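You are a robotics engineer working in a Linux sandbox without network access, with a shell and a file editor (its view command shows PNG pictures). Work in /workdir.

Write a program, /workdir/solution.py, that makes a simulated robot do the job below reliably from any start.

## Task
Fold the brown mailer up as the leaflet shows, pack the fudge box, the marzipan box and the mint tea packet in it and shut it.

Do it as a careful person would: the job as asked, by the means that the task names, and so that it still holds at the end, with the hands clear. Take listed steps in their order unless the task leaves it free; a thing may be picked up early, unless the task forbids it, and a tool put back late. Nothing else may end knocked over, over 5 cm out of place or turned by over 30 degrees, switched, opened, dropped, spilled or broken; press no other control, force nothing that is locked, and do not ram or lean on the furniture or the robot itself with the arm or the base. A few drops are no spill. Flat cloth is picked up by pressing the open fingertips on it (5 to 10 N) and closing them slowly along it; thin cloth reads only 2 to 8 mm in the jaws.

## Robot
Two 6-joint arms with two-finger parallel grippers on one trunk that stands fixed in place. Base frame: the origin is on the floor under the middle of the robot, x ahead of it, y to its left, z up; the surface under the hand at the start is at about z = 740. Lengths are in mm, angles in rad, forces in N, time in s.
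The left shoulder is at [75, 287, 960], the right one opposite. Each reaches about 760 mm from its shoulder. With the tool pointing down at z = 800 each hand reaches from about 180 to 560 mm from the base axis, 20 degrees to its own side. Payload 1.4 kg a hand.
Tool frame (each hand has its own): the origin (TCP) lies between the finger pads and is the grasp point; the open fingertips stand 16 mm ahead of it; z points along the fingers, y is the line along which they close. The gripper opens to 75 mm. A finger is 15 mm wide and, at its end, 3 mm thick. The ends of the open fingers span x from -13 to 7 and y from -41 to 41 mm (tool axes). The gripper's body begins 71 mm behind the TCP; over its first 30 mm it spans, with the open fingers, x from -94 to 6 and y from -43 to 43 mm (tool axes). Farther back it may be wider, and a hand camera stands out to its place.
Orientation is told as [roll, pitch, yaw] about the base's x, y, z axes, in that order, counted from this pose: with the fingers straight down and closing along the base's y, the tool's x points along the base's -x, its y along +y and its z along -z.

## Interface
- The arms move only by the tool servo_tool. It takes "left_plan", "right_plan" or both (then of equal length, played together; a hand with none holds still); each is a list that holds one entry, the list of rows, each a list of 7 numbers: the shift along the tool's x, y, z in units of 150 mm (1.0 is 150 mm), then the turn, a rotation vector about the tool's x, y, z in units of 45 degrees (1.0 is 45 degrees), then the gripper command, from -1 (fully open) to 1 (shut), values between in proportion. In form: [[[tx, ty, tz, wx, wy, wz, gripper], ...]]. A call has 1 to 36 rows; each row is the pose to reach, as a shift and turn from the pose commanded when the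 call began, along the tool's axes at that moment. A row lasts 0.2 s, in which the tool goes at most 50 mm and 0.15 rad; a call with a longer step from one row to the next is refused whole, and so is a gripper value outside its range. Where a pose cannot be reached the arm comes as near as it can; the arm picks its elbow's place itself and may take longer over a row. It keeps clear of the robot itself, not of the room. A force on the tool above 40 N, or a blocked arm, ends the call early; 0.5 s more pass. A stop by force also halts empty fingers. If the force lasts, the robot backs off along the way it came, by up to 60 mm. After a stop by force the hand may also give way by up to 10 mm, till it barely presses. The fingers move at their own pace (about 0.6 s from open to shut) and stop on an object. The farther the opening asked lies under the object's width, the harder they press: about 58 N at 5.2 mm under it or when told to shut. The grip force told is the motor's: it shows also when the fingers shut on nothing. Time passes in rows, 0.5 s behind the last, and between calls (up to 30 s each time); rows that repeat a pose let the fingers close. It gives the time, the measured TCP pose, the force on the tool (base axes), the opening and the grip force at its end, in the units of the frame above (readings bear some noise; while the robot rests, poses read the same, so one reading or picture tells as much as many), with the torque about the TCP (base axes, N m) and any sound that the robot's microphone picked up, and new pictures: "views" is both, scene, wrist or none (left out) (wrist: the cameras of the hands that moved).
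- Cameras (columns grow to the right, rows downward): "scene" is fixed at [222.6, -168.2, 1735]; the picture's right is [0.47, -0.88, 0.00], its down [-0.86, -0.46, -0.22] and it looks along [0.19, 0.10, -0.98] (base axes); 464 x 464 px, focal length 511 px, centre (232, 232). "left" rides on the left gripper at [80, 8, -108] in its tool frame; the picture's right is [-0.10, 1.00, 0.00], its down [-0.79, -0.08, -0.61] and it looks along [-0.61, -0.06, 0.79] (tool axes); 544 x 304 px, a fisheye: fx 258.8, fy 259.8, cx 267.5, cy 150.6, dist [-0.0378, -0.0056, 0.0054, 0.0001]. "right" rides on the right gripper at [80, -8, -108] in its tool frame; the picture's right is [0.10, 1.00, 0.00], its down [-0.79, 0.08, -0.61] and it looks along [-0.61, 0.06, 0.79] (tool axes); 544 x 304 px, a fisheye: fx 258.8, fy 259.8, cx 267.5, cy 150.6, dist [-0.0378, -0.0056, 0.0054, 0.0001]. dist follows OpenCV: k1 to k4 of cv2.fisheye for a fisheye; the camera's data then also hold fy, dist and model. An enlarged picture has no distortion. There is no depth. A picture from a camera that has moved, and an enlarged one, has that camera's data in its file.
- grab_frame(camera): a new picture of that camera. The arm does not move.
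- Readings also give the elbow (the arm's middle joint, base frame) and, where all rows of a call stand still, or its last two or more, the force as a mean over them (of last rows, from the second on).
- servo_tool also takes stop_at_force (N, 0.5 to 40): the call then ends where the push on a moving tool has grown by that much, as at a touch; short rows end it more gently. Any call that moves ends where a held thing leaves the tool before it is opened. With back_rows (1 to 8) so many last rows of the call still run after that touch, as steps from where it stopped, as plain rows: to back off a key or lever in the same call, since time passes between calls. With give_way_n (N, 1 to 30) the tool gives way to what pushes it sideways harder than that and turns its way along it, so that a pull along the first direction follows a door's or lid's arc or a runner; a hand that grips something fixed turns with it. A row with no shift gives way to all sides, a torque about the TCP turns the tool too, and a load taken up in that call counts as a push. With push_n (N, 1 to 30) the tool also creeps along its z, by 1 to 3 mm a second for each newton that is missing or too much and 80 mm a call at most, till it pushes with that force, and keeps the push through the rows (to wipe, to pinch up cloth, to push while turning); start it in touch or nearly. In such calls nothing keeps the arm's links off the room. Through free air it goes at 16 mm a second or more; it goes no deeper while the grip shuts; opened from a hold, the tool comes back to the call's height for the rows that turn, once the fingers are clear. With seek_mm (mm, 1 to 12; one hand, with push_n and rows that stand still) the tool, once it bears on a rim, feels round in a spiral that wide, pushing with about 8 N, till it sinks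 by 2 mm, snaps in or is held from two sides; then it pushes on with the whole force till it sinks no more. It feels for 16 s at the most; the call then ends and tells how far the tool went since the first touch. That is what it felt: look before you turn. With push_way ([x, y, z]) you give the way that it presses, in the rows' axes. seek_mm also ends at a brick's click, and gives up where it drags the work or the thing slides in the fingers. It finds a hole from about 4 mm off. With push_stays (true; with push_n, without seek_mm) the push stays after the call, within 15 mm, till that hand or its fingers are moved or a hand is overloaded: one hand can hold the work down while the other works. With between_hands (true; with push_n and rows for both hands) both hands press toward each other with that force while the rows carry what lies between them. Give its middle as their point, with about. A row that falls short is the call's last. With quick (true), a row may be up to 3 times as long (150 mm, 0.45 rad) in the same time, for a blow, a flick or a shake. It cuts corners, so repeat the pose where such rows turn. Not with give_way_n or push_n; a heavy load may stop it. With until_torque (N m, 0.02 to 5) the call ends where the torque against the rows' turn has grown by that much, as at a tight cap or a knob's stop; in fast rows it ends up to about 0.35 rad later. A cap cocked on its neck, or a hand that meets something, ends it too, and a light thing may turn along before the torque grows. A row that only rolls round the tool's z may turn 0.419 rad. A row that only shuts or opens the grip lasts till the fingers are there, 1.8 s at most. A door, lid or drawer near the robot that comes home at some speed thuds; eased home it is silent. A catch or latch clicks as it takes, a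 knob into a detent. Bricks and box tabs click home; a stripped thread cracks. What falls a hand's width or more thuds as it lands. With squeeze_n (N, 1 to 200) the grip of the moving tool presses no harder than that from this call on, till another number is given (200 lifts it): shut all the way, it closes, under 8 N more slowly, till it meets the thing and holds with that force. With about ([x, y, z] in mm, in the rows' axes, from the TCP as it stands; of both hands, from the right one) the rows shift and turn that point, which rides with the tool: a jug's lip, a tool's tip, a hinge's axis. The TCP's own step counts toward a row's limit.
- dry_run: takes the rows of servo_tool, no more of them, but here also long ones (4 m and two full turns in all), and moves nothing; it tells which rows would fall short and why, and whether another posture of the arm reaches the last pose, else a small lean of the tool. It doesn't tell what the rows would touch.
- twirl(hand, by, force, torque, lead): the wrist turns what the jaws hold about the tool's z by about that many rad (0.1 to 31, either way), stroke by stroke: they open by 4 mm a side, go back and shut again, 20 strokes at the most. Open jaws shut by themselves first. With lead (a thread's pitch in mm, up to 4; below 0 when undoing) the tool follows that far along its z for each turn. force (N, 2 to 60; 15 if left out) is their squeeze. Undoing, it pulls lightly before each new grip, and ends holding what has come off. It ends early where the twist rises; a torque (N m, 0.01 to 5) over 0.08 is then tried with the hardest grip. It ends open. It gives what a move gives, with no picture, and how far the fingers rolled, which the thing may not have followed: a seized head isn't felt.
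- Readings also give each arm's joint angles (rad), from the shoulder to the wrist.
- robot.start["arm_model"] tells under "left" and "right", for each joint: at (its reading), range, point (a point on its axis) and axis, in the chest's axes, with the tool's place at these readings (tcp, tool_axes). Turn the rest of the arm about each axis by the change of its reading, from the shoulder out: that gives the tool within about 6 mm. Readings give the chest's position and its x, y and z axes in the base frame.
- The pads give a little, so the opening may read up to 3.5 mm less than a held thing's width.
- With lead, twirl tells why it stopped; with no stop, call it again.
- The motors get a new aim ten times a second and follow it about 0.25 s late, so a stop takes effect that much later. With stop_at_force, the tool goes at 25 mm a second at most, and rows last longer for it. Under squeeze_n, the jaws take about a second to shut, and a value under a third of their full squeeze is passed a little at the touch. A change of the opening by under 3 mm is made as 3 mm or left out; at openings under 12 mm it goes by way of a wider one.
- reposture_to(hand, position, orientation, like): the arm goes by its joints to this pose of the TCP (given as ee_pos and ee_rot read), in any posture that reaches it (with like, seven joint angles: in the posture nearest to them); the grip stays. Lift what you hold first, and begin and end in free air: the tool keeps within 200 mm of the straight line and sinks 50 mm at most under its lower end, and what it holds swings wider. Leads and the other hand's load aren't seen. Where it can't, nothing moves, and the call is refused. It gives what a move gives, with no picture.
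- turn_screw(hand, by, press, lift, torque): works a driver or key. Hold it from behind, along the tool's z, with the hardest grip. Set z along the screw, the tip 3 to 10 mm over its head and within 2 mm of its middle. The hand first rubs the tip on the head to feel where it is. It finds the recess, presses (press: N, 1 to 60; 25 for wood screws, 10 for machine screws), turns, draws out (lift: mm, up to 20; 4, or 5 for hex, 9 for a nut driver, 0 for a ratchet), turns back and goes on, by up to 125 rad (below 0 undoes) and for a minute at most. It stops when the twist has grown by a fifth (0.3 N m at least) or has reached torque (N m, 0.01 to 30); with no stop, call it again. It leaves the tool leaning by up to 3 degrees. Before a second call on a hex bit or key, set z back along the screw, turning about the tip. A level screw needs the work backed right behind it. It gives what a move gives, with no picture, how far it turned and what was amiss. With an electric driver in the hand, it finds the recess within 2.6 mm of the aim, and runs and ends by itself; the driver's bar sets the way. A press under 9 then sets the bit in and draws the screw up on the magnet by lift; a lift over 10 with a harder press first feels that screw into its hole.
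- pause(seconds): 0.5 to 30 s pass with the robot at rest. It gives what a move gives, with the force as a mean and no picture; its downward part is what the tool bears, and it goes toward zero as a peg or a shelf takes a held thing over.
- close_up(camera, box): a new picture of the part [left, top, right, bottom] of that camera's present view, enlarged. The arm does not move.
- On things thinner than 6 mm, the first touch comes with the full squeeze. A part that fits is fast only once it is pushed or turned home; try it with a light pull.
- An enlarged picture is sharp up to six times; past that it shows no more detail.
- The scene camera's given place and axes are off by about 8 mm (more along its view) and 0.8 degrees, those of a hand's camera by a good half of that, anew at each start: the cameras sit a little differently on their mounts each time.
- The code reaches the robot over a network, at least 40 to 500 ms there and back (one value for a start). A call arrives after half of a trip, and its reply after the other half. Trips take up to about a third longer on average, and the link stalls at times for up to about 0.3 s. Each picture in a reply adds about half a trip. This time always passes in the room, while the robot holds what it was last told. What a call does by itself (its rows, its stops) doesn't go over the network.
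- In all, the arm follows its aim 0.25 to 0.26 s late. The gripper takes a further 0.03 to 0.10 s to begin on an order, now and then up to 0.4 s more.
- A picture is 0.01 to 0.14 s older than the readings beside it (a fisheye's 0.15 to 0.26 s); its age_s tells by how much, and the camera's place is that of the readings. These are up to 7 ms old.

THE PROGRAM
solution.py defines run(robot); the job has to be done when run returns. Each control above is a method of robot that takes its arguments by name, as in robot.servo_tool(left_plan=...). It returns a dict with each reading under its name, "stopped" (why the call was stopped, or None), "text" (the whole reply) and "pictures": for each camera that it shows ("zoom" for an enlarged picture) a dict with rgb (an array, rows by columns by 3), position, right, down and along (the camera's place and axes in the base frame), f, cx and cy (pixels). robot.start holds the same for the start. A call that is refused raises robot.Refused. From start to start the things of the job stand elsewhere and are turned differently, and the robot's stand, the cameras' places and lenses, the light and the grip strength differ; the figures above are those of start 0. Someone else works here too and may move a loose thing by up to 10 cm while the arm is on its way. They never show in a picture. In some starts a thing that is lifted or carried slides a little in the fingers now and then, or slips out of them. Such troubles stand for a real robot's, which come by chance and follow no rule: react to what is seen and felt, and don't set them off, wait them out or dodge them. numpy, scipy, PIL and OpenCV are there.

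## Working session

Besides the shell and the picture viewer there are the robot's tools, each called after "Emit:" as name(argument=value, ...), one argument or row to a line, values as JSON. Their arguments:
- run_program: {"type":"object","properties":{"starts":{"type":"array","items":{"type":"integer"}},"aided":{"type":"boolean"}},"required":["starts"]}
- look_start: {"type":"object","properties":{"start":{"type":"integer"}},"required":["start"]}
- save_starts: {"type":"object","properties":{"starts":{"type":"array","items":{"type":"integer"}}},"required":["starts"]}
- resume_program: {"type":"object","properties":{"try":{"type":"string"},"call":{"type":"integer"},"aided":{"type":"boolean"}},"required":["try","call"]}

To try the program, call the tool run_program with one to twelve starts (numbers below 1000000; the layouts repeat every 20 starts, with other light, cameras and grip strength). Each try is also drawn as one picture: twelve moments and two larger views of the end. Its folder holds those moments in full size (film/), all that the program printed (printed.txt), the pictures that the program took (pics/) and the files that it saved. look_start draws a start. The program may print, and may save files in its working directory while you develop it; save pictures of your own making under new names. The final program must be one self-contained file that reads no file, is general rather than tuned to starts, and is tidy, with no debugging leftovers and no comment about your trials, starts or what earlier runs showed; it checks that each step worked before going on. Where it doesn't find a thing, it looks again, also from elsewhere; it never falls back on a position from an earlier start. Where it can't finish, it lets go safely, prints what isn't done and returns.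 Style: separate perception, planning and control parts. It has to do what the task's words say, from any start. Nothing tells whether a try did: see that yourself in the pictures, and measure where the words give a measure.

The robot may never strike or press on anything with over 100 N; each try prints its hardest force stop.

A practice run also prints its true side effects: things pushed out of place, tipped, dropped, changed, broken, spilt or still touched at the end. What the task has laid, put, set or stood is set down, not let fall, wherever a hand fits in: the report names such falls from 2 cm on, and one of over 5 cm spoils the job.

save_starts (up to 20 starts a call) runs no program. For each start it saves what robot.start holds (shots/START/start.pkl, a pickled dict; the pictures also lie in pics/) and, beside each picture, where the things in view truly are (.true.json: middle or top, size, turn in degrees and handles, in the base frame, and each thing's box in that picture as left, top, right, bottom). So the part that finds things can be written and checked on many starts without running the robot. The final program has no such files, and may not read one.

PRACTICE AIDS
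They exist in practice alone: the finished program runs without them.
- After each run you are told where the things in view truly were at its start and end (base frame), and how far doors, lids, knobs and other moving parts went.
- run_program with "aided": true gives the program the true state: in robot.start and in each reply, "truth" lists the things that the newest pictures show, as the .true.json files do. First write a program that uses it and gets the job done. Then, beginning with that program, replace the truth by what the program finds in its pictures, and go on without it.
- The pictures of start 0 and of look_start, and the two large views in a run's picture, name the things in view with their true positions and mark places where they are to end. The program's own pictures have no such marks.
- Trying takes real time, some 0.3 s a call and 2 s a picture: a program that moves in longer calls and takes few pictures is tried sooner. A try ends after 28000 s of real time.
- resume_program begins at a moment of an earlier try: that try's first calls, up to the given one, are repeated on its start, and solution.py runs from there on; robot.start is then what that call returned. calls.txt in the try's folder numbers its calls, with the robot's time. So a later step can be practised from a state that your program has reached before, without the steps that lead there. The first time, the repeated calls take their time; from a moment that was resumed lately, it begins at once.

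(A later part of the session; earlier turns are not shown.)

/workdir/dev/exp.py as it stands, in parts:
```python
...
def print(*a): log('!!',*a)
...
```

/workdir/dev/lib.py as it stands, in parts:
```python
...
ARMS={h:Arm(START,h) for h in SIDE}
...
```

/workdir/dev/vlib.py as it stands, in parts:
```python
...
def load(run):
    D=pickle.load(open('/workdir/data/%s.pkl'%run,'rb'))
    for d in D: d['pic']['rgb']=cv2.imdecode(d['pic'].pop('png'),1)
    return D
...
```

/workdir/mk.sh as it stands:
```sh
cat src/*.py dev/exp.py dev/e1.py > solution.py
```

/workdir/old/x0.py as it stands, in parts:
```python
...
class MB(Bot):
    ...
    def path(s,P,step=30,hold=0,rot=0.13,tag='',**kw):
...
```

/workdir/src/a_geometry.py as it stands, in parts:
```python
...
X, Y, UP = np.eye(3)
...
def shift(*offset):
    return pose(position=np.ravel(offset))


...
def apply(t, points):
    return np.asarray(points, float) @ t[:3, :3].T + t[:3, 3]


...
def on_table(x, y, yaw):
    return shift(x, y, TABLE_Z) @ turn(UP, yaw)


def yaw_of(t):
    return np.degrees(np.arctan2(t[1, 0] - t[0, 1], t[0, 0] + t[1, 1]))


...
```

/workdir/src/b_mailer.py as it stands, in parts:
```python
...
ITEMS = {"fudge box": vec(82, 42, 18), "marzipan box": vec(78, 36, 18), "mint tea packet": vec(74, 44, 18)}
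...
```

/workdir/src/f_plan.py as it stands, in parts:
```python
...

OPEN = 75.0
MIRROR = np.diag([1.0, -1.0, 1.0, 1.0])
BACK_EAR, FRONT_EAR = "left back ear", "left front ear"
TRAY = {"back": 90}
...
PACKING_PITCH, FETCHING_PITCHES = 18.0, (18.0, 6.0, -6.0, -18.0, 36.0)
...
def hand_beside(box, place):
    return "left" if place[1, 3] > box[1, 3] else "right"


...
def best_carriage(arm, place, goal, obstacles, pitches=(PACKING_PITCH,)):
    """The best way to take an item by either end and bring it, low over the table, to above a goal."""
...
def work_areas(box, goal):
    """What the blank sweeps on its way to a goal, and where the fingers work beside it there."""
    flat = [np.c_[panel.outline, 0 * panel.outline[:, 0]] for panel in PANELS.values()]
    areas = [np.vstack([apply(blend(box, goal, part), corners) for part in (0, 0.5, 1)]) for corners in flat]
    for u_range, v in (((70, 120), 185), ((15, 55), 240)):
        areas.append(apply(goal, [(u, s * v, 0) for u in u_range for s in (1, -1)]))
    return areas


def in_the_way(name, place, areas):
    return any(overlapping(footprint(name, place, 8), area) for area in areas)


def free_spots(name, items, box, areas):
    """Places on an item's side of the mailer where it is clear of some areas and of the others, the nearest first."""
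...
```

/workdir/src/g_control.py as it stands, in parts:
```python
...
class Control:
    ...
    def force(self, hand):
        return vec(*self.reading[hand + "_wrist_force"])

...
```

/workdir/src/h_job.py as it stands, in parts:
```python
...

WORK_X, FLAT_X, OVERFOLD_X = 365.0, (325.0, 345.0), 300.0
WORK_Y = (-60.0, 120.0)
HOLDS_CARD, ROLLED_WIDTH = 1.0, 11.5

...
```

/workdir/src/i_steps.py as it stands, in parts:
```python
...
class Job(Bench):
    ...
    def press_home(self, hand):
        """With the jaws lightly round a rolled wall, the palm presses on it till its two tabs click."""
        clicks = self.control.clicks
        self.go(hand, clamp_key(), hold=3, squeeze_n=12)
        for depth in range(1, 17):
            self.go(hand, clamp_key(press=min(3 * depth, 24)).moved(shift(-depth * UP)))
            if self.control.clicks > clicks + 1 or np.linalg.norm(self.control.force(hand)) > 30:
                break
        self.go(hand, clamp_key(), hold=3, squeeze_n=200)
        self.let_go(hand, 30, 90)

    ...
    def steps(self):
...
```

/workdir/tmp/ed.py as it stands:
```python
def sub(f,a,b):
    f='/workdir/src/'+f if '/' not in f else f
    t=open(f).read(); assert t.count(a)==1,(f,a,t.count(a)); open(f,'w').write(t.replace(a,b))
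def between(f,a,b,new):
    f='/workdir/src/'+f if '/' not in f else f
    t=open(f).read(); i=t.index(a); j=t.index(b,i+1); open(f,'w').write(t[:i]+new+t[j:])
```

Emit:
resume_program(
  try="106_start1",
  call=182,
  aided=true,
)

```text
start 1: the program ran to its end; ended at 681 s after 44 calls; force stops 0; side effects: none; picture: runs/110_start1/film.png
truly, at the start (base frame, mm): brown mailer middle [379.0, 29.0, 741.0], turned -77.0 degrees; fudge box middle [516.0, 246.0, 749.0], turned -25.0 degrees; brown mailer inside top [382.0, 30.0, 743.0], turned -77.0 degrees; marzipan box middle [363.0, -273.0, 749.0], turned 38.0 degrees; mint tea packet middle [530.0, -155.0, 749.0], turned 134.0 degrees; brown mailer left front ear middle [266.0, 122.0, 741.0], turned to -0.0 degrees (shut 90.0, open 0.0); brown mailer left outer wall middle [351.0, 151.0, 741.0], turned to -0.0 degrees (shut 90.0, open 0.0); brown mailer left wall top middle [343.0, 185.0, 741.0], turned to 0.0 degrees (shut 90.0, open 0.0); brown mailer left inner wall middle [336.0, 218.0, 741.0], turned to 0.0 degrees (shut 90.0, open 0.0); brown mailer front wall middle [291.0, 9.0, 741.0], turned to 0.0 degrees (shut 90.0, open 0.0); brown mailer left back ear middle [440.0, 162.0, 741.0], turned to 0.0 degrees (shut 90.0, open 0.0); brown mailer right front ear middle [317.0, -104.0, 741.0], turned to -0.0 degrees (shut 90.0, open 0.0); brown mailer back wall middle [467.0, 49.0, 741.0], turned to -0.0 degrees (shut 90.0, open 0.0); brown mailer right inner wall middle [421.0, -161.0, 741.0], turned to 0.0 degrees (shut 90.0, open 0.0); brown mailer right wall top middle [414.0, -127.0, 741.0], turned to 0.0 degrees (shut 90.0, open 0.0); brown mailer right outer wall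 middle [406.0, -93.0, 741.0], turned to -0.0 degrees (shut 90.0, open 0.0)
truly, at the end (base frame, mm): brown mailer middle [387.0, 40.0, 741.0], turned -89.0 degrees; fudge box middle [531.0, 238.0, 749.0], turned -2.0 degrees; brown mailer inside top [391.0, 40.0, 743.0], turned -89.0 degrees; marzipan box middle [363.0, -273.0, 749.0], turned 38.0 degrees; mint tea packet middle [557.0, -184.0, 749.0], turned 178.0 degrees; brown mailer left lid wing middle [445.0, 146.0, 863.0], turned to 0.1 degrees (shut 90.0, open 0.0); brown mailer left wall top middle [385.0, 130.0, 805.0], turned to 79.2 degrees (shut 90.0, open 0.0); brown mailer right lid wing middle [448.0, -65.0, 863.0], turned to -1.4 degrees (shut 90.0, open 0.0); brown mailer right wall top middle [388.0, -50.0, 805.0], turned to 81.1 degrees (shut 90.0, open 0.0); brown mailer left outer wall middle [385.0, 133.0, 773.0], turned to 89.7 degrees (shut 90.0, open 0.0); brown mailer left inner wall middle [385.0, 126.0, 775.0], turned to 100.0 degrees (shut 90.0, open 0.0); brown mailer right outer wall middle [388.0, -54.0, 773.0], turned to 89.6 degrees (shut 90.0, open 0.0); brown mailer right inner wall middle [388.0, -47.0, 775.0], turned to 98.1 degrees (shut 90.0, open 0.0); brown mailer tuck flap middle [447.0, 40.0, 947.0], turned to -0.0 degrees (shut 90.0, open 0.0); brown mailer lid middle [446.0, 40.0, 862.0], turned to -1.0 degrees (shut 90.0, open 0.0); long slat middle [411.0, -353.0, 770.0], turned -180.0 degrees
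truly, parts that move: brown mailer left front ear turns from 90 (shut) to 0 (open) degrees: -0 at the start, -14.4 to 143.2 on the way, 89.5 at the end; brown mailer left outer wall turns from 90 (shut) to 0 (open) degrees: -0 at the start, -0 to 90.4 on the way, 89.7 at the end; brown mailer left wall top turns from 90 (shut) to 0 (open) degrees: 0 at the start, -0.1 to 80.8 on the way, 79.2 at the end; brown mailer left inner wall turns from 90 (shut) to 0 (open) degrees: 0 at the start, 0 to 111.5 on the way, 100 at the end; brown mailer front wall turns from 90 (shut) to 0 (open) degrees: 0 at the start, 0 to 143.2 on the way, 89 at the end; brown mailer left back ear turns from 90 (shut) to 0 (open) degrees: 0 at the start, 0 to 152 on the way, 89.5 at the end; brown mailer right front ear turns from 90 (shut) to 0 (open) degrees: -0 at the start, -14.4 to 143.9 on the way, 89.5 at the end; brown mailer back wall turns from 90 (shut) to 0 (open) degrees: -0 at the start, -0 to 92.3 on the way, 90.2 at the end
```

```bash
cd /workdir; ./lg "" 150 8-9 
```

```text
--- 110_start1
resume 0.6 106_start1/sta stage 7
== 8 roll the first side wall
183 R[60 -95 97] F[1 1 2] w30 M[371 31]0 lid=-1
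 glance sh0.91/75 [-3 -1 0] d[0 6]-0.0
184 R[61 -90 44] F[-1 -1 2] w30
185 R[60 -90 43] F[1 0 3] w2 M[371 31]-1
186 R[24 -93 28] F[-4 -2 24] w2 Rbe=90 back=75
EASED r 0.01 hold_back_wall 1717
187 R[11 -92 18] F[0 -2 21] w2 back=92
EASED r 0.01 hold_back_wall 1718
188 R[11 -93 18] F[0 -1 21] w2
189 L[28 246 20] F[-1 0 3] w0
190 R[14 -99 20] F[-5 2 21] w2 M[372 30]-1 t8 Rbe=88 Rout=8
191 L[29 214 17] F[3 3 -3] w0
192 R[15 -92 22] F[-4 -4 19] w2 Lin=4 Lout=9 Ltop=5 M[372 31]-1 Rout=1 Rwing=-2
193 L[3 86 77] F[-1 3 5] w60 Lfe=90 Lin=12 Lout=90 Ltop=32 M[369 29]1 Rbe=89
194 L[27 87 17] F[-3 0 6] w23/6 row 18 (left hand): the held thing left the tool; the comman Lin=86 Ltop=81 M[378 33]-4 Rbe=85
195 L[27 87 18] F[-1 -1 0] w23/6 R[15 -92 22] F[3 -3 18] w2
196 L[26 91 20] F[1 -1 -5] w9/57 Lin=112 Ltop=68 M[377 33]-4
197 L[26 93 20] F[3 -4 -6] w9/14 M[377 33]-3
198 L[25 92 19] F[4 -2 2] w9/14
199 L[25 93 19] F[2 -2 7] w9/14
200 L[23 92 18] F[0 2 13] w9/14
201 L[24 93 17] F[-4 2 20] w9/14 Lin=108 Ltop=72
202 L[25 94 16] F[-12 4 23] w9/15 Lin=103 Ltop=77
203 L[24 95 16] F[-6 -2 28] w9/15 Lin=101 Ltop=79
204 L[23 95 13] F[-5 2 29] w9/15 {'heard': 'click, click'}
205 L[26 93 21] F[-4 2 -8] w9/59 Lin=100 Ltop=81
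206 L[-35 94 82] F[2 0 -4] w30
207 R[-39 -91 93] F[2 2 -2] w30 front=88
208 L[-40 213 174] F[-5 0 -2] w74 R[-39 -213 171] F[-5 -1 -2] w74
S@208 n2 sh0.94 Lout=89~1.3 d[-6 5]0.2 Ltop:84/80
== 9 roll the second side wall
209 L[29 89 98] F[0 0 3] w40
 glance sh0.89/67 [-2 -2 0] d[-3 6]0.6
210 L[33 92 26] F[-2 0 4] w40
211 L[34 91 26] F[-2 1 4] w9/58 back=90
212 R[25 -249 19] F[0 0 2] w0
213 L[31 98 23] F[-6 -1 19] w9/58 M[378 35]-3 t8
214 R[28 -210 18] F[4 -2 -4] w0
215 L[31 91 23] F[-2 2 17] w8/58 M[378 34]-3 Rin=4 Rout=9 Rtop=5
216 R[6 -84 79] F[1 -3 5] w60 M[378 34]-4 Rbe=90 Rfe=90 Rin=13 Rout=90 Rtop=34
217 R[28 -80 23] F[-17 -7 26] w26/19 M[390 39]3
218 R[31 -85 25] F[-7 -6 7] w9/58 M[391 41]3 Rtop=73
219 R[31 -85 25] F[-7 -3 7] w10/14
220 R[30 -85 24] F[-7 0 9] w10/14
221 R[30 -86 23] F[-7 0 15] w10/14 Rtop=74
222 R[30 -86 22] F[-9 -3 17] w10/15 Rtop=80 {'heard': 'click, click'}
223 R[31 -85 24] F[-2 4 0] w9/58
224 R[-29 -83 83] F[0 0 -3] w30 M[387 40]1 Rin=98
225 L[-32 93 84] F[3 -2 -3] w30 Ltop=79
226 L[-39 212 173] F[-5 -1 -2] w75 R[-41 -211 172] F[-5 -1 -2] w75
S@226 n2 sh0.92 Rout=92~1.6 d[-6 4]0.1
END stage 9 cpu 2 calls 44 {'Lfe': 90, 'Lout': 90, 'Ltop': 79, 'Lin': 100, 'front': 89, 'Lbe': 90, 'Rfe': 90, 'back': 90, 'Rin': 98, 'Rtop': 81, 'Rout
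```

```bash
cd /workdir; python3 - <<'E'
import sys; sys.path.insert(0,'tmp')
from ed import *
sub('i_steps.py','np.linalg.norm(self.control.force(hand)) > 30','np.linalg.norm(self.control.force(hand)) > 34')
sub('h_job.py','''WORK_X, FLAT_X, OVERFOLD_X = 365.0, (325.0, 345.0), 300.0
WORK_Y = (-60.0, 120.0)
''','')
sub('f_plan.py','''OPEN = 75.0
''','''OPEN = 75.0
WORK_X, FLAT_X, OVERFOLD_X, WORK_Y = 365.0, (325.0, 345.0), 300.0, (-60.0, 120.0)
''')
sub('f_plan.py','''    """What the blank sweeps on its way to a goal, and where the fingers work beside it there."""''','''    """What the blank sweeps on its way to a goal and in its later shifts, and where the fingers work beside it."""''')
sub('f_plan.py','''    for u_range, v in (((70, 120), 185), ((15, 55), 240)):
        areas.append(apply(goal, [(u, s * v, 0) for u in u_range for s in (1, -1)]))
''','''    x, y, _ = goal[:3, 3]
    for x_range, v in (((x + 70, x + 120), 185), ((OVERFOLD_X - 55, WORK_X + 60), 226), ((WORK_X + 15, WORK_X + 45), 245)):
        areas.append(np.array([(along, y + s * v) for along in x_range for s in (1, -1)]))
''')
E
cat > dev/e1.py <<'E'
FIX=False; WATCH=tuple(range(8,15))
def main(j,first): steps(j,first)
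E
sh mk.sh; cat > tmp/c2.py <<'E'
import sys,json; sys.path.insert(0,'/workdir/dev')
from lib import *
for s in range(20):
    T=json.load(open(glob.glob(f'/workdir/shots/{s}/pics/*scene.true.json')[0]))
    T=[v for v in T.values() if isinstance(v,list) and v and isinstance(v[0],dict)][0] if isinstance(T,dict) else T
    T={t['name']:t for t in T}
    for c in ('left','right'):
        U=json.load(open(glob.glob(f'/workdir/shots/{s}/pics/*{c}.true.json')[0])); U=[v for v in U.values() if isinstance(v,list) and v and isinstance(v[0],dict)]
        for t in (U[0] if U else []): T.setdefault(t['name'],t)
    m=T['brown mailer']; box=on_table(*m['centre'][:2],m['yaw']+90); goal=on_table(np.clip(box[0,3],*FLAT_X),np.clip(box[1,3],*WORK_Y),0)
    items={n:on_table(*T[n]['centre'][:2],T[n]['yaw']) for n in ITEMS if n in T}; A=work_areas(box,goal); o=''
    for n in items:
        if in_the_way(n,items[n],A):
            sp=free_spots(n,items,goal,A); h=hand_beside(goal,items[n])
            cs=[best_carriage(ARMS[h],items[n],q,np.zeros((0,3)),FETCHING_PITCHES) for q in sp[:3]+sp[3::8]]
            c=max(cs,key=lambda w:w.feasible or w.merit); o+=' %s %s>%s m%.2f'%(n[:4],items[n][:2,3].round(),c.route[-1][:2,3].round(),c.merit); items[n]=shift(-30*UP)@c.route[-1]
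    print(s,box[:2,3],round(yaw_of(box)),len(items),o)
E
python3 tmp/c2.py
```

```text
0 [307. -45.] 25 3  marz [ 251. -256.]>[ 335. -330.] m1.13
1 [379.  29.] 13 3  fudg [516. 246.]>[530. 239.] m1.16 mint [ 530. -155.]>[ 530. -181.] m1.15
2 [343.  41.] 31 3  marz [ 282. -226.]>[ 353. -244.] m1.14
3 [354. 169.] 1 3  fudg [527. 356.]>[530. 355.] m1.15
4 [273. -35.] -8 3  fudg [462. 206.]>[510. 175.] m1.15
5 [386.  24.] -7 3  marz [ 415. -254.]>[ 405. -261.] m1.16
6 [379. 117.] -1 3  fudg [489. 316.]>[530. 327.] m1.16 marz [ 330. -158.]>[ 355. -168.] m1.15
7 [377. -80.] -10 3 
8 [378. 103.] 15 3  marz [ 360. -174.]>[ 355. -182.] m1.15 mint [566. -54.]>[ 555. -107.] m1.15
9 [409. 113.] -3 3  fudg [565. 299.]>[555. 323.] m1.15 marz [ 415. -169.]>[530. -97.] m1.15
10 [364. 125.] -30 3  fudg [589. 270.]>[555. 355.] m1.16
11 [304.   7.] -18 3 
12 [315.  97.] 1 3 
13 [328.  97.] -7 3  fudg [485. 295.]>[513. 307.] m1.16 mint [ 445. -132.]>[ 513. -113.] m1.16
14 [377.   0.] -1 3  fudg [493. 189.]>[530. 210.] m1.15
15 [287. 115.] -12 3  fudg [471. 314.]>[510. 325.] m1.14 marz [ 359. -109.]>[510. -95.] m1.15
16 [295.   8.] 0 3  fudg [430. 204.]>[510. 218.] m1.15 marz [ 438. -231.]>[ 435. -277.] m1.16
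17 [408. -32.] 35 3  marz [ 629. -128.]>[ 505. -292.] m1.04
18 [300.  17.] -15 3  marz [ 438. -219.]>[ 485. -218.] m1.16
19 [313.  92.] 27 3  fudg [516. 329.]>[510. 327.] m1.14
```

Emit:
run_program(
  starts=[2,4,7,10],
  aided=true,
)

```text
start 2: the program ran to its end; ended at 25 s after 9 calls; force stops 0; side effects: none; picture: runs/111_start2/film.png
truly, at the start (base frame, mm): brown mailer middle [343.0, 41.0, 741.0], turned -59.0 degrees; fudge box middle [593.0, 267.0, 749.0], turned -36.0 degrees; brown mailer inside top [346.0, 43.0, 743.0], turned -59.0 degrees; marzipan box middle [282.0, -226.0, 749.0], turned 26.0 degrees; mint tea packet middle [597.0, -202.0, 749.0], turned -40.0 degrees; brown mailer right front ear middle [326.0, -104.0, 741.0], turned to -0.0 degrees (shut 90.0, open 0.0); brown mailer left back ear middle [360.0, 187.0, 741.0], turned to 0.0 degrees (shut 90.0, open 0.0); brown mailer left outer wall middle [279.0, 148.0, 741.0], turned to -0.0 degrees (shut 90.0, open 0.0); brown mailer left wall top middle [261.0, 178.0, 741.0], turned to 0.0 degrees (shut 90.0, open 0.0); brown mailer right outer wall middle [407.0, -66.0, 741.0], turned to -0.0 degrees (shut 90.0, open 0.0); brown mailer left lid wing middle [444.0, 224.0, 741.0], turned to 0.0 degrees (shut 90.0, open 0.0); brown mailer right wall top middle [425.0, -96.0, 741.0], turned to 0.0 degrees (shut 90.0, open 0.0); brown mailer left inner wall middle [243.0, 208.0, 741.0], turned to 0.0 degrees (shut 90.0, open 0.0); brown mailer front wall middle [265.0, -5.0, 741.0], turned to 0.0 degrees (shut 90.0, open 0.0); brown mailer back wall middle [421.0, 87.0, 741.0], turned to -0.0 degrees (shut 90.0, open 0.0); brown mailer right inner wall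 middle [442.0, -126.0, 741.0], turned to 0.0 degrees (shut 90.0, open 0.0)
truly, at the end (base frame, mm): brown mailer middle [343.0, 41.0, 741.0], turned -59.0 degrees; fudge box middle [593.0, 267.0, 749.0], turned -36.0 degrees; brown mailer inside top [346.0, 43.0, 743.0], turned -59.0 degrees; marzipan box middle [282.0, -226.0, 749.0], turned 26.0 degrees; mint tea packet middle [597.0, -202.0, 749.0], turned -40.0 degrees; long slat middle [411.0, -303.0, 770.0], turned -180.0 degrees; short slat middle [411.0, -343.0, 770.0], turned -180.0 degrees; long slat middle [411.0, -383.0, 770.0], turned -180.0 degrees; brown mailer left inner wall middle [243.0, 208.0, 741.0], turned to 0.0 degrees (shut 90.0, open 0.0); slat stand middle [411.0, -363.0, 752.0], turned -90.0 degrees; brown mailer left wall top middle [261.0, 178.0, 741.0], turned to 0.0 degrees (shut 90.0, open 0.0); brown mailer right inner wall middle [442.0, -126.0, 741.0], turned to 0.0 degrees (shut 90.0, open 0.0); short slat middle [411.0, -423.0, 770.0], turned -180.0 degrees; brown mailer right wall top middle [425.0, -96.0, 741.0], turned to 0.0 degrees (shut 90.0, open 0.0); brown mailer left outer wall middle [279.0, 148.0, 741.0], turned to -0.0 degrees (shut 90.0, open 0.0); brown mailer left front ear middle [207.0, 95.0, 741.0], turned to -0.0 degrees (shut 90.0, open 0.0)
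truly, parts that move: brown mailer right front ear turns from 90 (shut) to 0 (open) degrees: -0 at the start, -0 to -0 on the way, -0 at the end; brown mailer left back ear turns from 90 (shut) to 0 (open) degrees: 0 at the start, 0 to 0 on the way, 0 at the end; brown mailer left outer wall turns from 90 (shut) to 0 (open) degrees: -0 at the start, -0 to -0 on the way, -0 at the end; brown mailer left wall top turns from 90 (shut) to 0 (open) degrees: 0 at the start, 0 to 0 on the way, 0 at the end; brown mailer right outer wall turns from 90 (shut) to 0 (open) degrees: -0 at the start, -0 to -0 on the way, -0 at the end; brown mailer left lid wing turns from 90 (shut) to 0 (open) degrees: 0 at the start, 0 to 0 on the way, 0 at the end; brown mailer right wall top turns from 90 (shut) to 0 (open) degrees: 0 at the start, 0 to 0 on the way, 0 at the end; brown mailer left inner wall turns from 90 (shut) to 0 (open) degrees: 0 at the start, 0 to 0 on the way, 0 at the end

start 4: the program ran to its end; ended at 502 s after 162 calls; force stops 3, the hardest at 57 N; side effects: none; picture: runs/111_start4/film.png
truly, at the start (base frame, mm): brown mailer middle [273.0, -35.0, 741.0], turned -98.0 degrees; fudge box middle [462.0, 206.0, 749.0], turned -149.0 degrees; brown mailer inside top [277.0, -36.0, 743.0], turned -98.0 degrees; marzipan box middle [268.0, -323.0, 749.0], turned 18.0 degrees; mint tea packet middle [535.0, -264.0, 749.0], turned -9.0 degrees; brown mailer left outer wall middle [289.0, 89.0, 741.0], turned to -0.0 degrees (shut 90.0, open 0.0); brown mailer left back ear middle [377.0, 68.0, 741.0], turned to 0.0 degrees (shut 90.0, open 0.0); brown mailer left wall top middle [294.0, 123.0, 741.0], turned to 0.0 degrees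 (shut 90.0, open 0.0); brown mailer left inner wall middle [299.0, 157.0, 741.0], turned to 0.0 degrees (shut 90.0, open 0.0); brown mailer left front ear middle [200.0, 92.0, 741.0], turned to -0.0 degrees (shut 90.0, open 0.0); brown mailer back wall middle [363.0, -47.0, 741.0], turned to -0.0 degrees (shut 90.0, open 0.0); brown mailer left lid wing middle [465.0, 45.0, 741.0], turned to 0.0 degrees (shut 90.0, open 0.0); brown mailer front wall middle [183.0, -23.0, 741.0], turned to 0.0 degrees (shut 90.0, open 0.0); brown mailer right back ear middle [346.0, -162.0, 741.0], turned to 0.0 degrees (shut 90.0, open 0.0); brown mailer right inner wall middle [247.0, -227.0, 741.0], turned to 0.0 degrees (shut 90.0, open 0.0); brown mailer right wall top middle [251.0, -193.0, 741.0], turned to 0.0 degrees (shut 90.0, open 0.0)
truly, at the end (base frame, mm): brown mailer middle [368.0, -8.0, 745.0], turned -89.0 degrees; fudge box middle [510.0, 178.0, 749.0], turned -179.0 degrees; brown mailer inside top [372.0, -8.0, 747.0], turned -89.0 degrees; marzipan box middle [268.0, -323.0, 749.0], turned 18.0 degrees; brown mailer left front ear middle [304.0, 107.0, 779.0], turned to 0.9 degrees (shut 90.0, open 0.0); brown mailer right front ear middle [308.0, -125.0, 779.0], turned to -3.3 degrees (shut 90.0, open 0.0); brown mailer left inner wall middle [363.0, 186.0, 745.0], turned to -0.1 degrees (shut 90.0, open 0.0); brown mailer right inner wall middle [373.0, -202.0, 745.0], turned to -0.0 degrees (shut 90.0, open 0.0); brown mailer left wall top middle [364.0, 152.0, 745.0], turned to 0.1 degrees (shut 90.0, open 0.0); brown mailer right wall top middle [372.0, -168.0, 745.0], turned to 0.1 degrees (shut 90.0, open 0.0); brown mailer left outer wall middle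 [365.0, 117.0, 745.0], turned to 0.0 degrees (shut 90.0, open 0.0); brown mailer right outer wall middle [371.0, -133.0, 745.0], turned to 0.0 degrees (shut 90.0, open 0.0); brown mailer left back ear middle [448.0, 84.0, 774.0], turned to 89.3 degrees (shut 90.0, open 0.0); brown mailer right back ear middle [453.0, -96.0, 774.0], turned to 88.9 degrees (shut 90.0, open 0.0); long slat middle [361.0, -403.0, 770.0], turned -180.0 degrees; brown mailer front wall middle [307.0, -9.0, 780.0], turned to 81.8 degrees (shut 90.0, open 0.0)
truly, parts that move: brown mailer left outer wall turns from 90 (shut) to 0 (open) degrees: -0 at the start, -0 to 0.8 on the way, 0 at the end; brown mailer left back ear turns from 90 (shut) to 0 (open) degrees: 0 at the start, 0 to 152.9 on the way, 89.3 at the end; brown mailer left wall top turns from 90 (shut) to 0 (open) degrees: 0 at the start, -0.3 to 0.1 on the way, 0.1 at the end; brown mailer left inner wall turns from 90 (shut) to 0 (open) degrees: 0 at the start, -0.2 to 0 on the way, -0.1 at the end; brown mailer left front ear turns from 90 (shut) to 0 (open) degrees: -0 at the start, -15.8 to 8.3 on the way, 0.9 at the end; brown mailer back wall turns from 90 (shut) to 0 (open) degrees: -0 at the start, -0 to 85 on the way, 16.5 at the end; brown mailer left lid wing turns from 90 (shut) to 0 (open) degrees: 0 at the start, 0 to 0.1 on the way, 0.1 at the end; brown mailer front wall turns from 90 (shut) to 0 (open) degrees: 0 at the start, 0 to 143.6 on the way, 81.8 at the end

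start 7: the program ran to its end; ended at 441 s after 159 calls; force stops 2, the hardest at 51 N; side effects: none; picture: runs/111_start7/film.png
truly, at the start (base frame, mm): brown mailer middle [377.0, -80.0, 741.0], turned -100.0 degrees; fudge box middle [580.0, 123.0, 749.0], turned 114.0 degrees; brown mailer inside top [381.0, -81.0, 743.0], turned -100.0 degrees; marzipan box middle [288.0, -367.0, 749.0], turned 175.0 degrees; mint tea packet middle [508.0, -307.0, 749.0], turned 89.0 degrees; brown mailer left front ear middle [309.0, 50.0, 741.0], turned to -0.0 degrees (shut 90.0, open 0.0); brown mailer right inner wall middle [343.0, -271.0, 741.0], turned to 0.0 degrees (shut 90.0, open 0.0); brown mailer right wall top middle [349.0, -238.0, 741.0], turned to 0.0 degrees (shut 90.0, open 0.0); brown mailer right outer wall middle [355.0, -203.0, 741.0], turned to -0.0 degrees (shut 90.0, open 0.0); brown mailer right front ear middle [269.0, -179.0, 741.0], turned to -0.0 degrees (shut 90.0, open 0.0); brown mailer front wall middle [288.0, -65.0, 741.0], turned to 0.0 degrees (shut 90.0, open 0.0); brown mailer left outer wall middle [399.0, 43.0, 741.0], turned to -0.0 degrees (shut 90.0, open 0.0); brown mailer left wall top middle [405.0, 77.0, 741.0], turned to 0.0 degrees (shut 90.0, open 0.0); brown mailer right back ear middle [445.0, -210.0, 741.0], turned to 0.0 degrees (shut 90.0, open 0.0); brown mailer left inner wall middle [411.0, 111.0, 741.0], turned to 0.0 degrees (shut 90.0, open 0.0); long slat middle [411.0, -453.0, 770.0], turned -180.0 degrees
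truly, at the end (base frame, mm): brown mailer middle [365.0, -82.0, 741.0], turned -91.0 degrees; fudge box middle [580.0, 123.0, 749.0], turned 114.0 degrees; brown mailer inside top [369.0, -82.0, 743.0], turned -91.0 degrees; marzipan box middle [288.0, -367.0, 749.0], turned 175.0 degrees; mint tea packet middle [508.0, -307.0, 749.0], turned 89.0 degrees; brown mailer right front ear middle [294.0, -196.0, 770.0], turned to -5.4 degrees (shut 90.0, open 0.0); brown mailer right inner wall middle [361.0, -276.0, 743.0], turned to 1.1 degrees (shut 90.0, open 0.0); brown mailer left front ear middle [300.0, 36.0, 771.0], turned to -2.1 degrees (shut 90.0, open 0.0); brown mailer left inner wall middle [369.0, 113.0, 743.0], turned to -0.2 degrees (shut 90.0, open 0.0); brown mailer right wall top middle [361.0, -241.0, 742.0], turned to 1.0 degrees (shut 90.0, open 0.0); brown mailer left wall top middle [368.0, 78.0, 742.0], turned to -0.1 degrees (shut 90.0, open 0.0); brown mailer right outer wall middle [362.0, -207.0, 742.0], turned to 0.2 degrees (shut 90.0, open 0.0); brown mailer left outer wall middle [367.0, 43.0, 742.0], turned to 0.7 degrees (shut 90.0, open 0.0); brown mailer right back ear middle [433.0, -173.0, 780.0], turned to 90.5 degrees (shut 90.0, open 0.0); brown mailer left back ear middle [437.0, 8.0, 780.0], turned to 88.0 degrees (shut 90.0, open 0.0); long slat middle [411.0, -453.0, 770.0], turned -180.0 degrees
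truly, parts that move: brown mailer left front ear turns from 90 (shut) to 0 (open) degrees: -0 at the start, -17.3 to 22.9 on the way, -2.1 at the end; brown mailer right inner wall turns from 90 (shut) to 0 (open) degrees: 0 at the start, 0 to 3.4 on the way, 1.1 at the end; brown mailer right wall top turns from 90 (shut) to 0 (open) degrees: 0 at the start, 0 to 4.5 on the way, 1 at the end; brown mailer right outer wall turns from 90 (shut) to 0 (open) degrees: -0 at the start, -0 to 8.5 on the way, 0.2 at the end; brown mailer right front ear turns from 90 (shut) to 0 (open) degrees: -0 at the start, -17.3 to -0 on the way, -5.4 at the end; brown mailer front wall turns from 90 (shut) to 0 (open) degrees: 0 at the start, 0 to 144.2 on the way, 76.8 at the end; brown mailer left outer wall turns from 90 (shut) to 0 (open) degrees: -0 at the start, -0 to 0.8 on the way, 0.7 at the end; brown mailer left wall top turns from 90 (shut) to 0 (open) degrees: 0 at the start, -0.5 to 0.1 on the way, -0.1 at the end

start 10: the program ran to its end; ended at 31 s after 11 calls; force stops 0; side effects: none; picture: runs/111_start10/film.png
truly, at the start (base frame, mm): brown mailer middle [364.0, 125.0, 741.0], turned -120.0 degrees; fudge box middle [589.0, 270.0, 749.0], turned -163.0 degrees; brown mailer inside top [368.0, 123.0, 743.0], turned -120.0 degrees; marzipan box middle [470.0, -220.0, 749.0], turned 108.0 degrees; mint tea packet middle [611.0, -172.0, 749.0], turned 5.0 degrees; brown mailer front wall middle [286.0, 170.0, 741.0], turned to 0.0 degrees (shut 90.0, open 0.0); brown mailer right inner wall middle [266.0, -43.0, 741.0], turned to 0.0 degrees (shut 90.0, open 0.0); brown mailer right wall top middle [283.0, -13.0, 741.0], turned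 to 0.0 degrees (shut 90.0, open 0.0); brown mailer right back ear middle [382.0, -20.0, 741.0], turned to 0.0 degrees (shut 90.0, open 0.0); brown mailer left outer wall middle [427.0, 233.0, 741.0], turned to -0.0 degrees (shut 90.0, open 0.0); brown mailer left front ear middle [346.0, 270.0, 741.0], turned to -0.0 degrees (shut 90.0, open 0.0); brown mailer right outer wall middle [301.0, 17.0, 741.0], turned to -0.0 degrees (shut 90.0, open 0.0); brown mailer left wall top middle [445.0, 263.0, 741.0], turned to 0.0 degrees (shut 90.0, open 0.0); brown mailer back wall middle [442.0, 79.0, 741.0], turned to -0.0 degrees (shut 90.0, open 0.0); brown mailer right lid wing middle [466.0, -57.0, 741.0], turned to 0.0 degrees (shut 90.0, open 0.0); brown mailer left back ear middle [500.0, 180.0, 741.0], turned to 0.0 degrees (shut 90.0, open 0.0)
truly, at the end (base frame, mm): brown mailer middle [364.0, 125.0, 741.0], turned -120.0 degrees; fudge box middle [589.0, 270.0, 749.0], turned -163.0 degrees; brown mailer inside top [368.0, 123.0, 743.0], turned -120.0 degrees; marzipan box middle [470.0, -220.0, 749.0], turned 108.0 degrees; mint tea packet middle [611.0, -172.0, 749.0], turned 5.0 degrees; brown mailer left inner wall middle [462.0, 292.0, 741.0], turned to 0.0 degrees (shut 90.0, open 0.0); brown mailer right inner wall middle [266.0, -43.0, 741.0], turned to 0.0 degrees (shut 90.0, open 0.0); brown mailer left wall top middle [445.0, 263.0, 741.0], turned to 0.0 degrees (shut 90.0, open 0.0); brown mailer right wall top middle [283.0, -13.0, 741.0], turned to 0.0 degrees (shut 90.0, open 0.0); brown mailer left outer wall middle [427.0, 233.0, 741.0], turned to -0.0 degrees (shut 90.0, open 0.0); brown mailer right outer wall middle [301.0, 17.0, 741.0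], turned to -0.0 degrees (shut 90.0, open 0.0); brown mailer left front ear middle [346.0, 270.0, 741.0], turned to -0.0 degrees (shut 90.0, open 0.0); brown mailer right front ear middle [228.0, 70.0, 741.0], turned to -0.0 degrees (shut 90.0, open 0.0); brown mailer left back ear middle [500.0, 180.0, 741.0], turned to 0.0 degrees (shut 90.0, open 0.0); brown mailer right back ear middle [382.0, -20.0, 741.0], turned to 0.0 degrees (shut 90.0, open 0.0); thumb screw middle [401.0, 531.0, 779.0], turned -90.0 degrees
truly, parts that move: brown mailer front wall turns from 90 (shut) to 0 (open) degrees: 0 at the start, 0 to 0 on the way, 0 at the end; brown mailer right inner wall turns from 90 (shut) to 0 (open) degrees: 0 at the start, 0 to 0 on the way, 0 at the end; brown mailer right wall top turns from 90 (shut) to 0 (open) degrees: 0 at the start, 0 to 0 on the way, 0 at the end; brown mailer right back ear turns from 90 (shut) to 0 (open) degrees: 0 at the start, 0 to 0 on the way, 0 at the end; brown mailer left outer wall turns from 90 (shut) to 0 (open) degrees: -0 at the start, -0 to -0 on the way, -0 at the end; brown mailer left front ear turns from 90 (shut) to 0 (open) degrees: -0 at the start, -0 to -0 on the way, -0 at the end; brown mailer right outer wall turns from 90 (shut) to 0 (open) degrees: -0 at the start, -0 to -0 on the way, -0 at the end; brown mailer left wall top turns from 90 (shut) to 0 (open) degrees: 0 at the start, 0 to 0 on the way, 0 at the end
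```

```bash
cd /workdir; cat > sm <<'E'
#!/bin/bash
# compact summary: per stage number of surveys and the last result; all !! lines
for d in $(ls -d /workdir/runs/${1:-$(ls /workdir/runs | tail -1 | cut -c1-3)}*); do /workdir/lg ${d##*/} 130 s | python3 -c "
import sys,re
o=[]
for l in sys.stdin:
    l=l.rstrip()
    if l.startswith('=='): o.append('\n['+l.split()[1]+']')
    elif l.startswith('S@'):
        w=l.split(); o.append(w[0][1:]+('' if w[1]=='n2' else w[1])+('' if float(w[2][2:])>.85 else w[2])+' '+' '.join(x.split('~')[0] for x in w[3:] if '=' in x or ':' in x))
    elif l.startswith(('fetch','CAL',' ','resume','<')): continue
    elif l.startswith('END'): o.append('\n'+l[:40])
    elif l.startswith('!!'): o.append('\n  '+re.sub(r'stopped in|the force on the tool passed its|\(the read.*','',l)[:110]+'\n  ')
    else: o.append(l[:60])
t=' '.join(o); t=re.sub(r'\n(\[\d+\])',r' \1',t); print(re.sub(' +',' ',t))
"; done
E
chmod +x sm; ./sm
```

```text
--- 111_start10 [0] [1] 
 !! ~^^
 
END stage 1 cpu 3 calls 11 {'front': 0, 
--- 111_start2 [0] [1] 
 !! ^^^^^^^^^^^^^^^^^
 
END stage 1 cpu 3 calls 9 {'Rfe': 0, 'Lb
--- 111_start4 [0] [1] @14 @22 [2] @34 Lbe=19 @45 Lbe=88 [3] @57 Rbe=19 @68 Rbe=88 [4] @82 back=32 @96 back=40 [5] @100 front=-1 base=41 @111n4 front=84 base=11 [6] 
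 !! folding the left front ear: the right hand holds no card
 @118n4 Lfe=-2 
 !! folding the left front ear: row 6 (left hand): limit at 50 N 
 @131n4 Lfe=1 
 !! folding the left front ear: row 6 (left hand): limit at 49 N 
 @142 Lfe=0 
 !! folding the left front ear: the right hand holds no card
 @149n4 Lfe=1 
 !! folding the left front ear: row 6 (left hand): limit at 57 N 
 @162n4 Lfe=2 back:13/16 
 !! ^^^^^^^^^^^^^^^^^^^^^^^^^^^^^^^^^^^^^^^^^^^^^^^^^^^^^^
 
END stage 6 cpu 33 calls 162 {'Lout': 0,
--- 111_start7 [0] [1] @16 [2] @28 Lbe=12 @39 Lbe=90 [3] @51 Rbe=20 @62 Rbe=90 [4] 
 !! raising the back wall: a pose is out of reach
 @76 back=31 @90 back=40 [5] @94 front=0 base=41 @103 front=79 base=2 Lfe:-0/-5 Rfe:-0/-5 front:79/84 [6] 
 !! folding the left front ear: row 15 (left hand): limit at 43 N 
 @117n4sh0.85 Lfe=-1 Rfe:-0/-5 
 !! folding the left front ear: row 6 (left hand): limit at 51 N 
 @131n6 Lfe=29 Lfe:29/18 Rfe:-0/-5 @146n4sh0.75 Lfe=-4 Rfe:-0/-5 front:83/69 
 !! folding the left front ear: the right hand holds no card
 @151sh0.85 Lfe=-1 Rfe:-0/-5 @159 Lfe=-1 Rfe:-0/-5 
 !! ^^^^^^^^^^^^^^^^^^^^^^^^^^^^^^^^^^^^^^^^^^^^^^^^^^^^^^
 
END stage 6 cpu 28 calls 159 {'Lfe': -2,
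```

```bash
cd /workdir; tail -8 runs/111_start2/log.txt | cut -c1-200; ./lg 111_start4 140 4-6 | head -62
```

```text
  File "solution.py", line 2021, in move
    try: return Job.move(s,plans,**k)
                ~~~~~~~~^^^^^^^^^^^^^
  File "solution.py", line 1339, in move
    raise Hindered(self.control.reading["stopped"] or "a pose is out of reach")
<run_path>.Hindered: a pose is out of reach

END stage 1 cpu 3 calls 9 {'Rfe': 0, 'Lbe': 0, 'Lout': 0, 'Ltop': 0, 'Rout': 0, 'Lwing': 0, 'Rtop': 0, 'Lin': 0, 'front': 0, 'back': 0, 'Rin': 0, 'lid': 0, 'Rbe': 0, 'flap': 0, 'Lfe': 0, 'Rwing': 0}
--- 111_start4
== 4 raise the back wall
69 R[-3 -23 66] F[1 1 2] w60
 glance sh0.97/57 [1 -3 0] d[-1 4]-0.7
70 R[-4 -29 7] F[2 -1 8] w60
71 R[-6 -32 4] F[-1 -3 27] w60
72 R[-5 -31 5] F[-2 -1 24] w60
73 L[79 90 84] F[-7 5 0] w36
 glance sh0.98/58 [-4 5 0] d[2 0]-0.9
74 L[78 90 32] F[-2 2 2] w30
75 L[78 91 32] F[-9 4 2] w2
76 L[55 92 37] F[1 0 19] w2 back=30
77 L[21 93 25] F[4 2 12] w2 back=70
78
79 L[38 92 40] F[-7 3 -8] w2 M[328 -33]-1 t1 back=50
80 L[24 93 113] F[4 -2 -2] w34 M[328 -34]-1 back=32
81 R[1 -34 54] F[1 1 -4] w60 M[329 -34]-1
82 L[-39 213 176] F[-4 0 -2] w74 R[-38 -209 173] F[2 0 -2] w75
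S@82 n2 sh0.94 back=32~1.0 d[-1 2]-0.4
83 R[0 -25 67] F[-1 0 2] w60
 glance sh0.96/54 [0 -1 0] d[-1 3]-0.4
84 R[-4 -29 7] F[-3 -1 7] w60
85 R[-6 -33 4] F[-1 -1 24] w60
86 R[-5 -32 5] F[0 -1 23] w60
87 L[51 90 91] F[-6 4 0] w30
 glance sh0.86/47 [-2 2 0] d[1 1]-0.3
88 L[51 90 39] F[-2 1 2] w30
89 L[51 90 39] F[-5 4 1] w2
90 L[28 91 29] F[1 1 17] w2 back=63
91 L[14 92 16] F[5 0 10] w2 back=85
92
93 L[32 90 33] F[-5 3 -1] w2 back=60
94 L[14 91 102] F[1 -1 -3] w34 back=41
95 R[2 -35 54] F[-1 1 -4] w60
96 L[-39 213 175] F[2 -1 0] w74 R[-39 -211 174] F[2 0 -1] w75
S@96 n2 sh0.94 back=40~1.0 d[-1 3]-0.6
== 5 raise the front wall
97 R[116 -41 88] F[1 1 2] w0
 glance sh0.86/54 [-2 0 0] d[1 3]-0.9
98 R[160 -42 14] F[-3 -1 2] w0 M[344 -34]-1 t41
99 R[161 -40 140] F[0 0 -3] w0
100 L[-40 212 175] F[-4 0 0] w74 R[-36 -211 172] F[2 -1 -1] w75
S@100 n2 sh0.87 front=-1~1.1 base=41~0.5
101 R[-98 -60 135] F[-2 -5 0] w45
 glance sh0.81/45 [-1 0 0]
102 R[-57 -33 99] F[-1 -1 2] w45
103 R[-52 -33 103] F[-2 -1 2] w2 M[343 -34]-2 t39 back=40 front=14
104 R[-49 -31 36] F[1 1 10] w2 M[338 -33]-3 back=3 front=99
105 R[-35 -27 23] F[3 2 10] w2 Lfe=-16 M[299 -31]-1 Rfe=-16 back=13 front=144
106 R[-52 -33 33] F[5 1 2] w2 Lfe=-3 M[289 -35]1 Rfe=-3 front=123
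107 R[-77 -35 36] F[0 -2 14] w2 M[346 -36]2 back=14 front=91
108 R[-75 -57 99] F[1 2 -3] w34 M[347 -36]2 t10 front=84
109 L[-41 212 174] F[-4 1 -2] w74 R[-39 -209 173] F[2 1 0] w75
110 L[1 180 213] F[-2 0 -2] w74 R[2 -179 212] F[0 0 -3] w75
111 L[-43 211 174] F[1 -1 2] w74 R[-42 -209 175] F[-2 1 2] w75
S@111 n4 sh0.90 front=84~0.9 base=11~0.7
== 6 fold the left front ear
112 R[-71 -56 77] F[0 -1 4] w36 M[352 -32]2 t10 back=16
 glance sh0.79/52 [-4 -1 0]
113 R[-63 -29 27] F[-4 -2 3] w36 M[376 -20]3 front=89
114 R[-62 -28 27] F[-2 -2 3] w0 M[376 -20]3 t1 front=84
!! folding the left front ear: the right hand holds no card
```

```bash
cd /workdir; ls runs/111_start4/film | tr '\n' ' '; python3 - <<'E'
import cv2,glob,numpy as np,json
fs=sorted(glob.glob('/workdir/runs/111_start4/film/*.png'))
a=cv2.imread(fs[7]); print(a.shape,fs[7])
b=cv2.imread(glob.glob('/workdir/shots/4/pics/*scene.png')[0]); b=cv2.resize(b,(a.shape[0],a.shape[0]))
cv2.imwrite('tmp/a.png',np.hstack([a,b]))
for s in range(20):
    T=json.load(open(glob.glob(f'/workdir/shots/{s}/pics/*scene.true.json')[0])); T=[v for v in T.values() if isinstance(v,list) and v and isinstance(v[0],dict)][0]
    print(s,[(t['name'][:7],[round(x) for x in t['centre']]) for t in T if 'leaf' in t['name'] or 'board' in t['name']],end=' ')
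E
```

```text
00_0s.png 01_31s.png 02_48s.png 03_75s.png 04_105s.png 05_133s.png 06_168s.png 07_209s.png 08_263s.png 09_339s.png 10_403s.png 11_502s.png (400, 640, 3) /workdir/runs/111_start4/film/07_209s.png
0 [] 1 [] 2 [] 3 [] 4 [] 5 [] 6 [] 7 [] 8 [] 9 [] 10 [] 11 [] 12 [] 13 [] 14 [] 15 [] 16 [] 17 [] 18 [] 19 [] 
```

View /workdir/tmp/a.png

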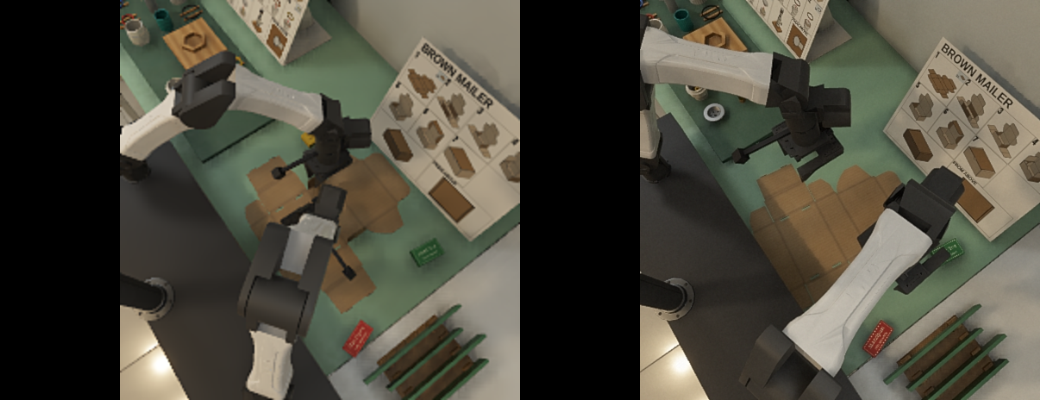

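```bash
cd /workdir; ./lg 111_start7 150 4-6 | head -66 | cut -c1-125
```

```text
--- 111_start7
== 4 raise the back wall
63 R[-2 -25 66] F[-1 0 3] w60
 glance sh0.98/62 [1 -2 0] d[-2 8]-0.2
64 R[-6 -28 9] F[-5 -5 12] w59
65 R[-8 -31 5] F[-2 -2 27] w59
66 R[-8 -31 7] F[0 1 22] w59
67 L[77 94 83] F[-1 2 1] w30
 glance sh0.98/58 [-3 5 0] d[1 4]-0.4
68 L[78 93 34] F[-2 2 3] w30
69 L[78 92 33] F[-5 4 3] w2
70 L[54 92 37] F[3 1 14] w2 Lbe=90 back=30
71 L[18 93 19] F[6 1 10] w2 back=75
72
73 L[21 92 22] F[5 -2 -3] w2 M[344 -62]-1 {'left hand out of reach, ap': 'row 6 (row 6: the arm would meet the other arm; sho
!! raising the back wall: a pose is out of reach
74 L[-17 94 81] F[3 -2 -2] w26 back=32
75 R[-18 -67 58] F[-1 0 -2] w75 M[345 -64]-1
76 L[-41 213 176] F[-5 1 -2] w75 R[-43 -211 176] F[-3 1 -2] w75
S@76 n2 sh0.95 back=31~0.6 d[0 6]-0.0
77 R[-1 -29 64] F[0 -1 3] w60
 glance sh0.95/78 [1 -2 0] d[-1 8]-0.2
78 R[-6 -30 8] F[-2 -3 20] w60
79 R[-11 -33 3] F[-3 -3 27] w60
80 R[-9 -31 6] F[-2 -2 24] w60
81 L[47 93 89] F[-1 1 0] w32
 glance sh0.93/51 [-2 3 0] d[1 5]0.1
82 L[51 94 39] F[-1 0 2] w32
83 L[51 93 39] F[-5 2 3] w2 Lbe=88
84 L[28 93 28] F[1 0 15] w2 back=62
85 L[14 94 14] F[5 -1 11] w2 back=84
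86
87 L[31 94 30] F[-8 4 0] w3 back=61
88 L[15 97 95] F[3 -1 -2] w34 back=41
89 R[-2 -33 54] F[-1 0 -4] w60
90 L[-37 213 173] F[5 -2 0] w74 R[-40 -208 177] F[-4 1 -2] w75
S@90 n2 sh0.96 back=40~1.1 d[-1 6]0.1
== 5 raise the front wall
91 R[116 -41 84] F[-1 0 4] w0
 glance sh0.95/63 [0 1 0] d[0 6]-0.5
92 R[157 -43 11] F[-7 -3 1] w0 M[361 -64]-1 t40
93 R[162 -40 136] F[-1 0 -4] w0
94 L[-40 213 174] F[2 -1 -2] w74 R[-42 -212 178] F[5 0 2] w75
S@94 n2 sh0.89 front=0~1.0 base=41~0.5
95 R[-97 -58 136] F[-1 -1 2] w45
 glance sh0.76/44 [0 -2 0]
96 R[-57 -39 97] F[-3 -4 2] w45
97 R[-53 -37 99] F[-3 -2 2] w2 M[359 -64]-2 t38 back=39 front=13
98 R[-49 -36 35] F[-1 -1 6] w2 M[355 -65]-4 front=100
99 R[-34 -29 21] F[1 0 9] w2 Lfe=-17 M[303 -60]-4 Rfe=-17 back=22 front=144
100 R[-52 -36 31] F[5 2 0] w2 Lfe=-5 M[291 -66]-1 Rfe=-5 back=30 front=124
101 R[-77 -41 35] F[-1 -1 14] w2 M[347 -68]0 front=91
102 R[-76 -64 98] F[1 3 -2] w34 front=84
103 L[-40 213 175] F[-5 0 0] w74 R[-38 -209 174] F[1 0 0] w75
S@103 n2 sh0.87 front=79~1.6 base=2~1.1 d[-1 7]0.0 Lfe:-0/-5 Rfe:-0/-5 front:79/84
== 6 fold the left front ear
104 R[-77 -55 76] F[1 -1 2] w36
 glance sh0.87/71 [1 -2 0] d[-1 8]-0.2 Lfe:-0/-5 Rfe:-0/-5
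105 R[-67 -29 28] F[-2 -4 2] w36
106 R[-65 -29 28] F[-3 -3 -1] w2 M[345 -68]0 front=79
107 R[-60 -29 27] F[-5 -2 6] w2 M[370 -69]-1 front=81
108 R[-66 -32 23] F[-2 -2 22] w2
109 R[-67 -33 22] F[-1 0 22] w2
110 L[-92 152 95] F[0 1 2] w74
 glance sh0.90/68 [-6 3 0] d[-2 5]-0.2 Lfe:-0/-5 Rfe:-0/-5
111 L[-90 130 24] F[-1 2 4] w43 Lfe=-14
```

Emit:
save_starts(
  starts=[24,44,27,47],
)

```text
shots/24: start.pkl, pics/000_scene.true.json, pics/000_right.true.json, pics/000_left.true.json
shots/44: start.pkl, pics/000_scene.true.json, pics/000_right.true.json, pics/000_left.true.json
shots/27: start.pkl, pics/000_scene.true.json, pics/000_right.true.json, pics/000_left.true.json
shots/47: start.pkl, pics/000_scene.true.json, pics/000_right.true.json, pics/000_left.true.json
```

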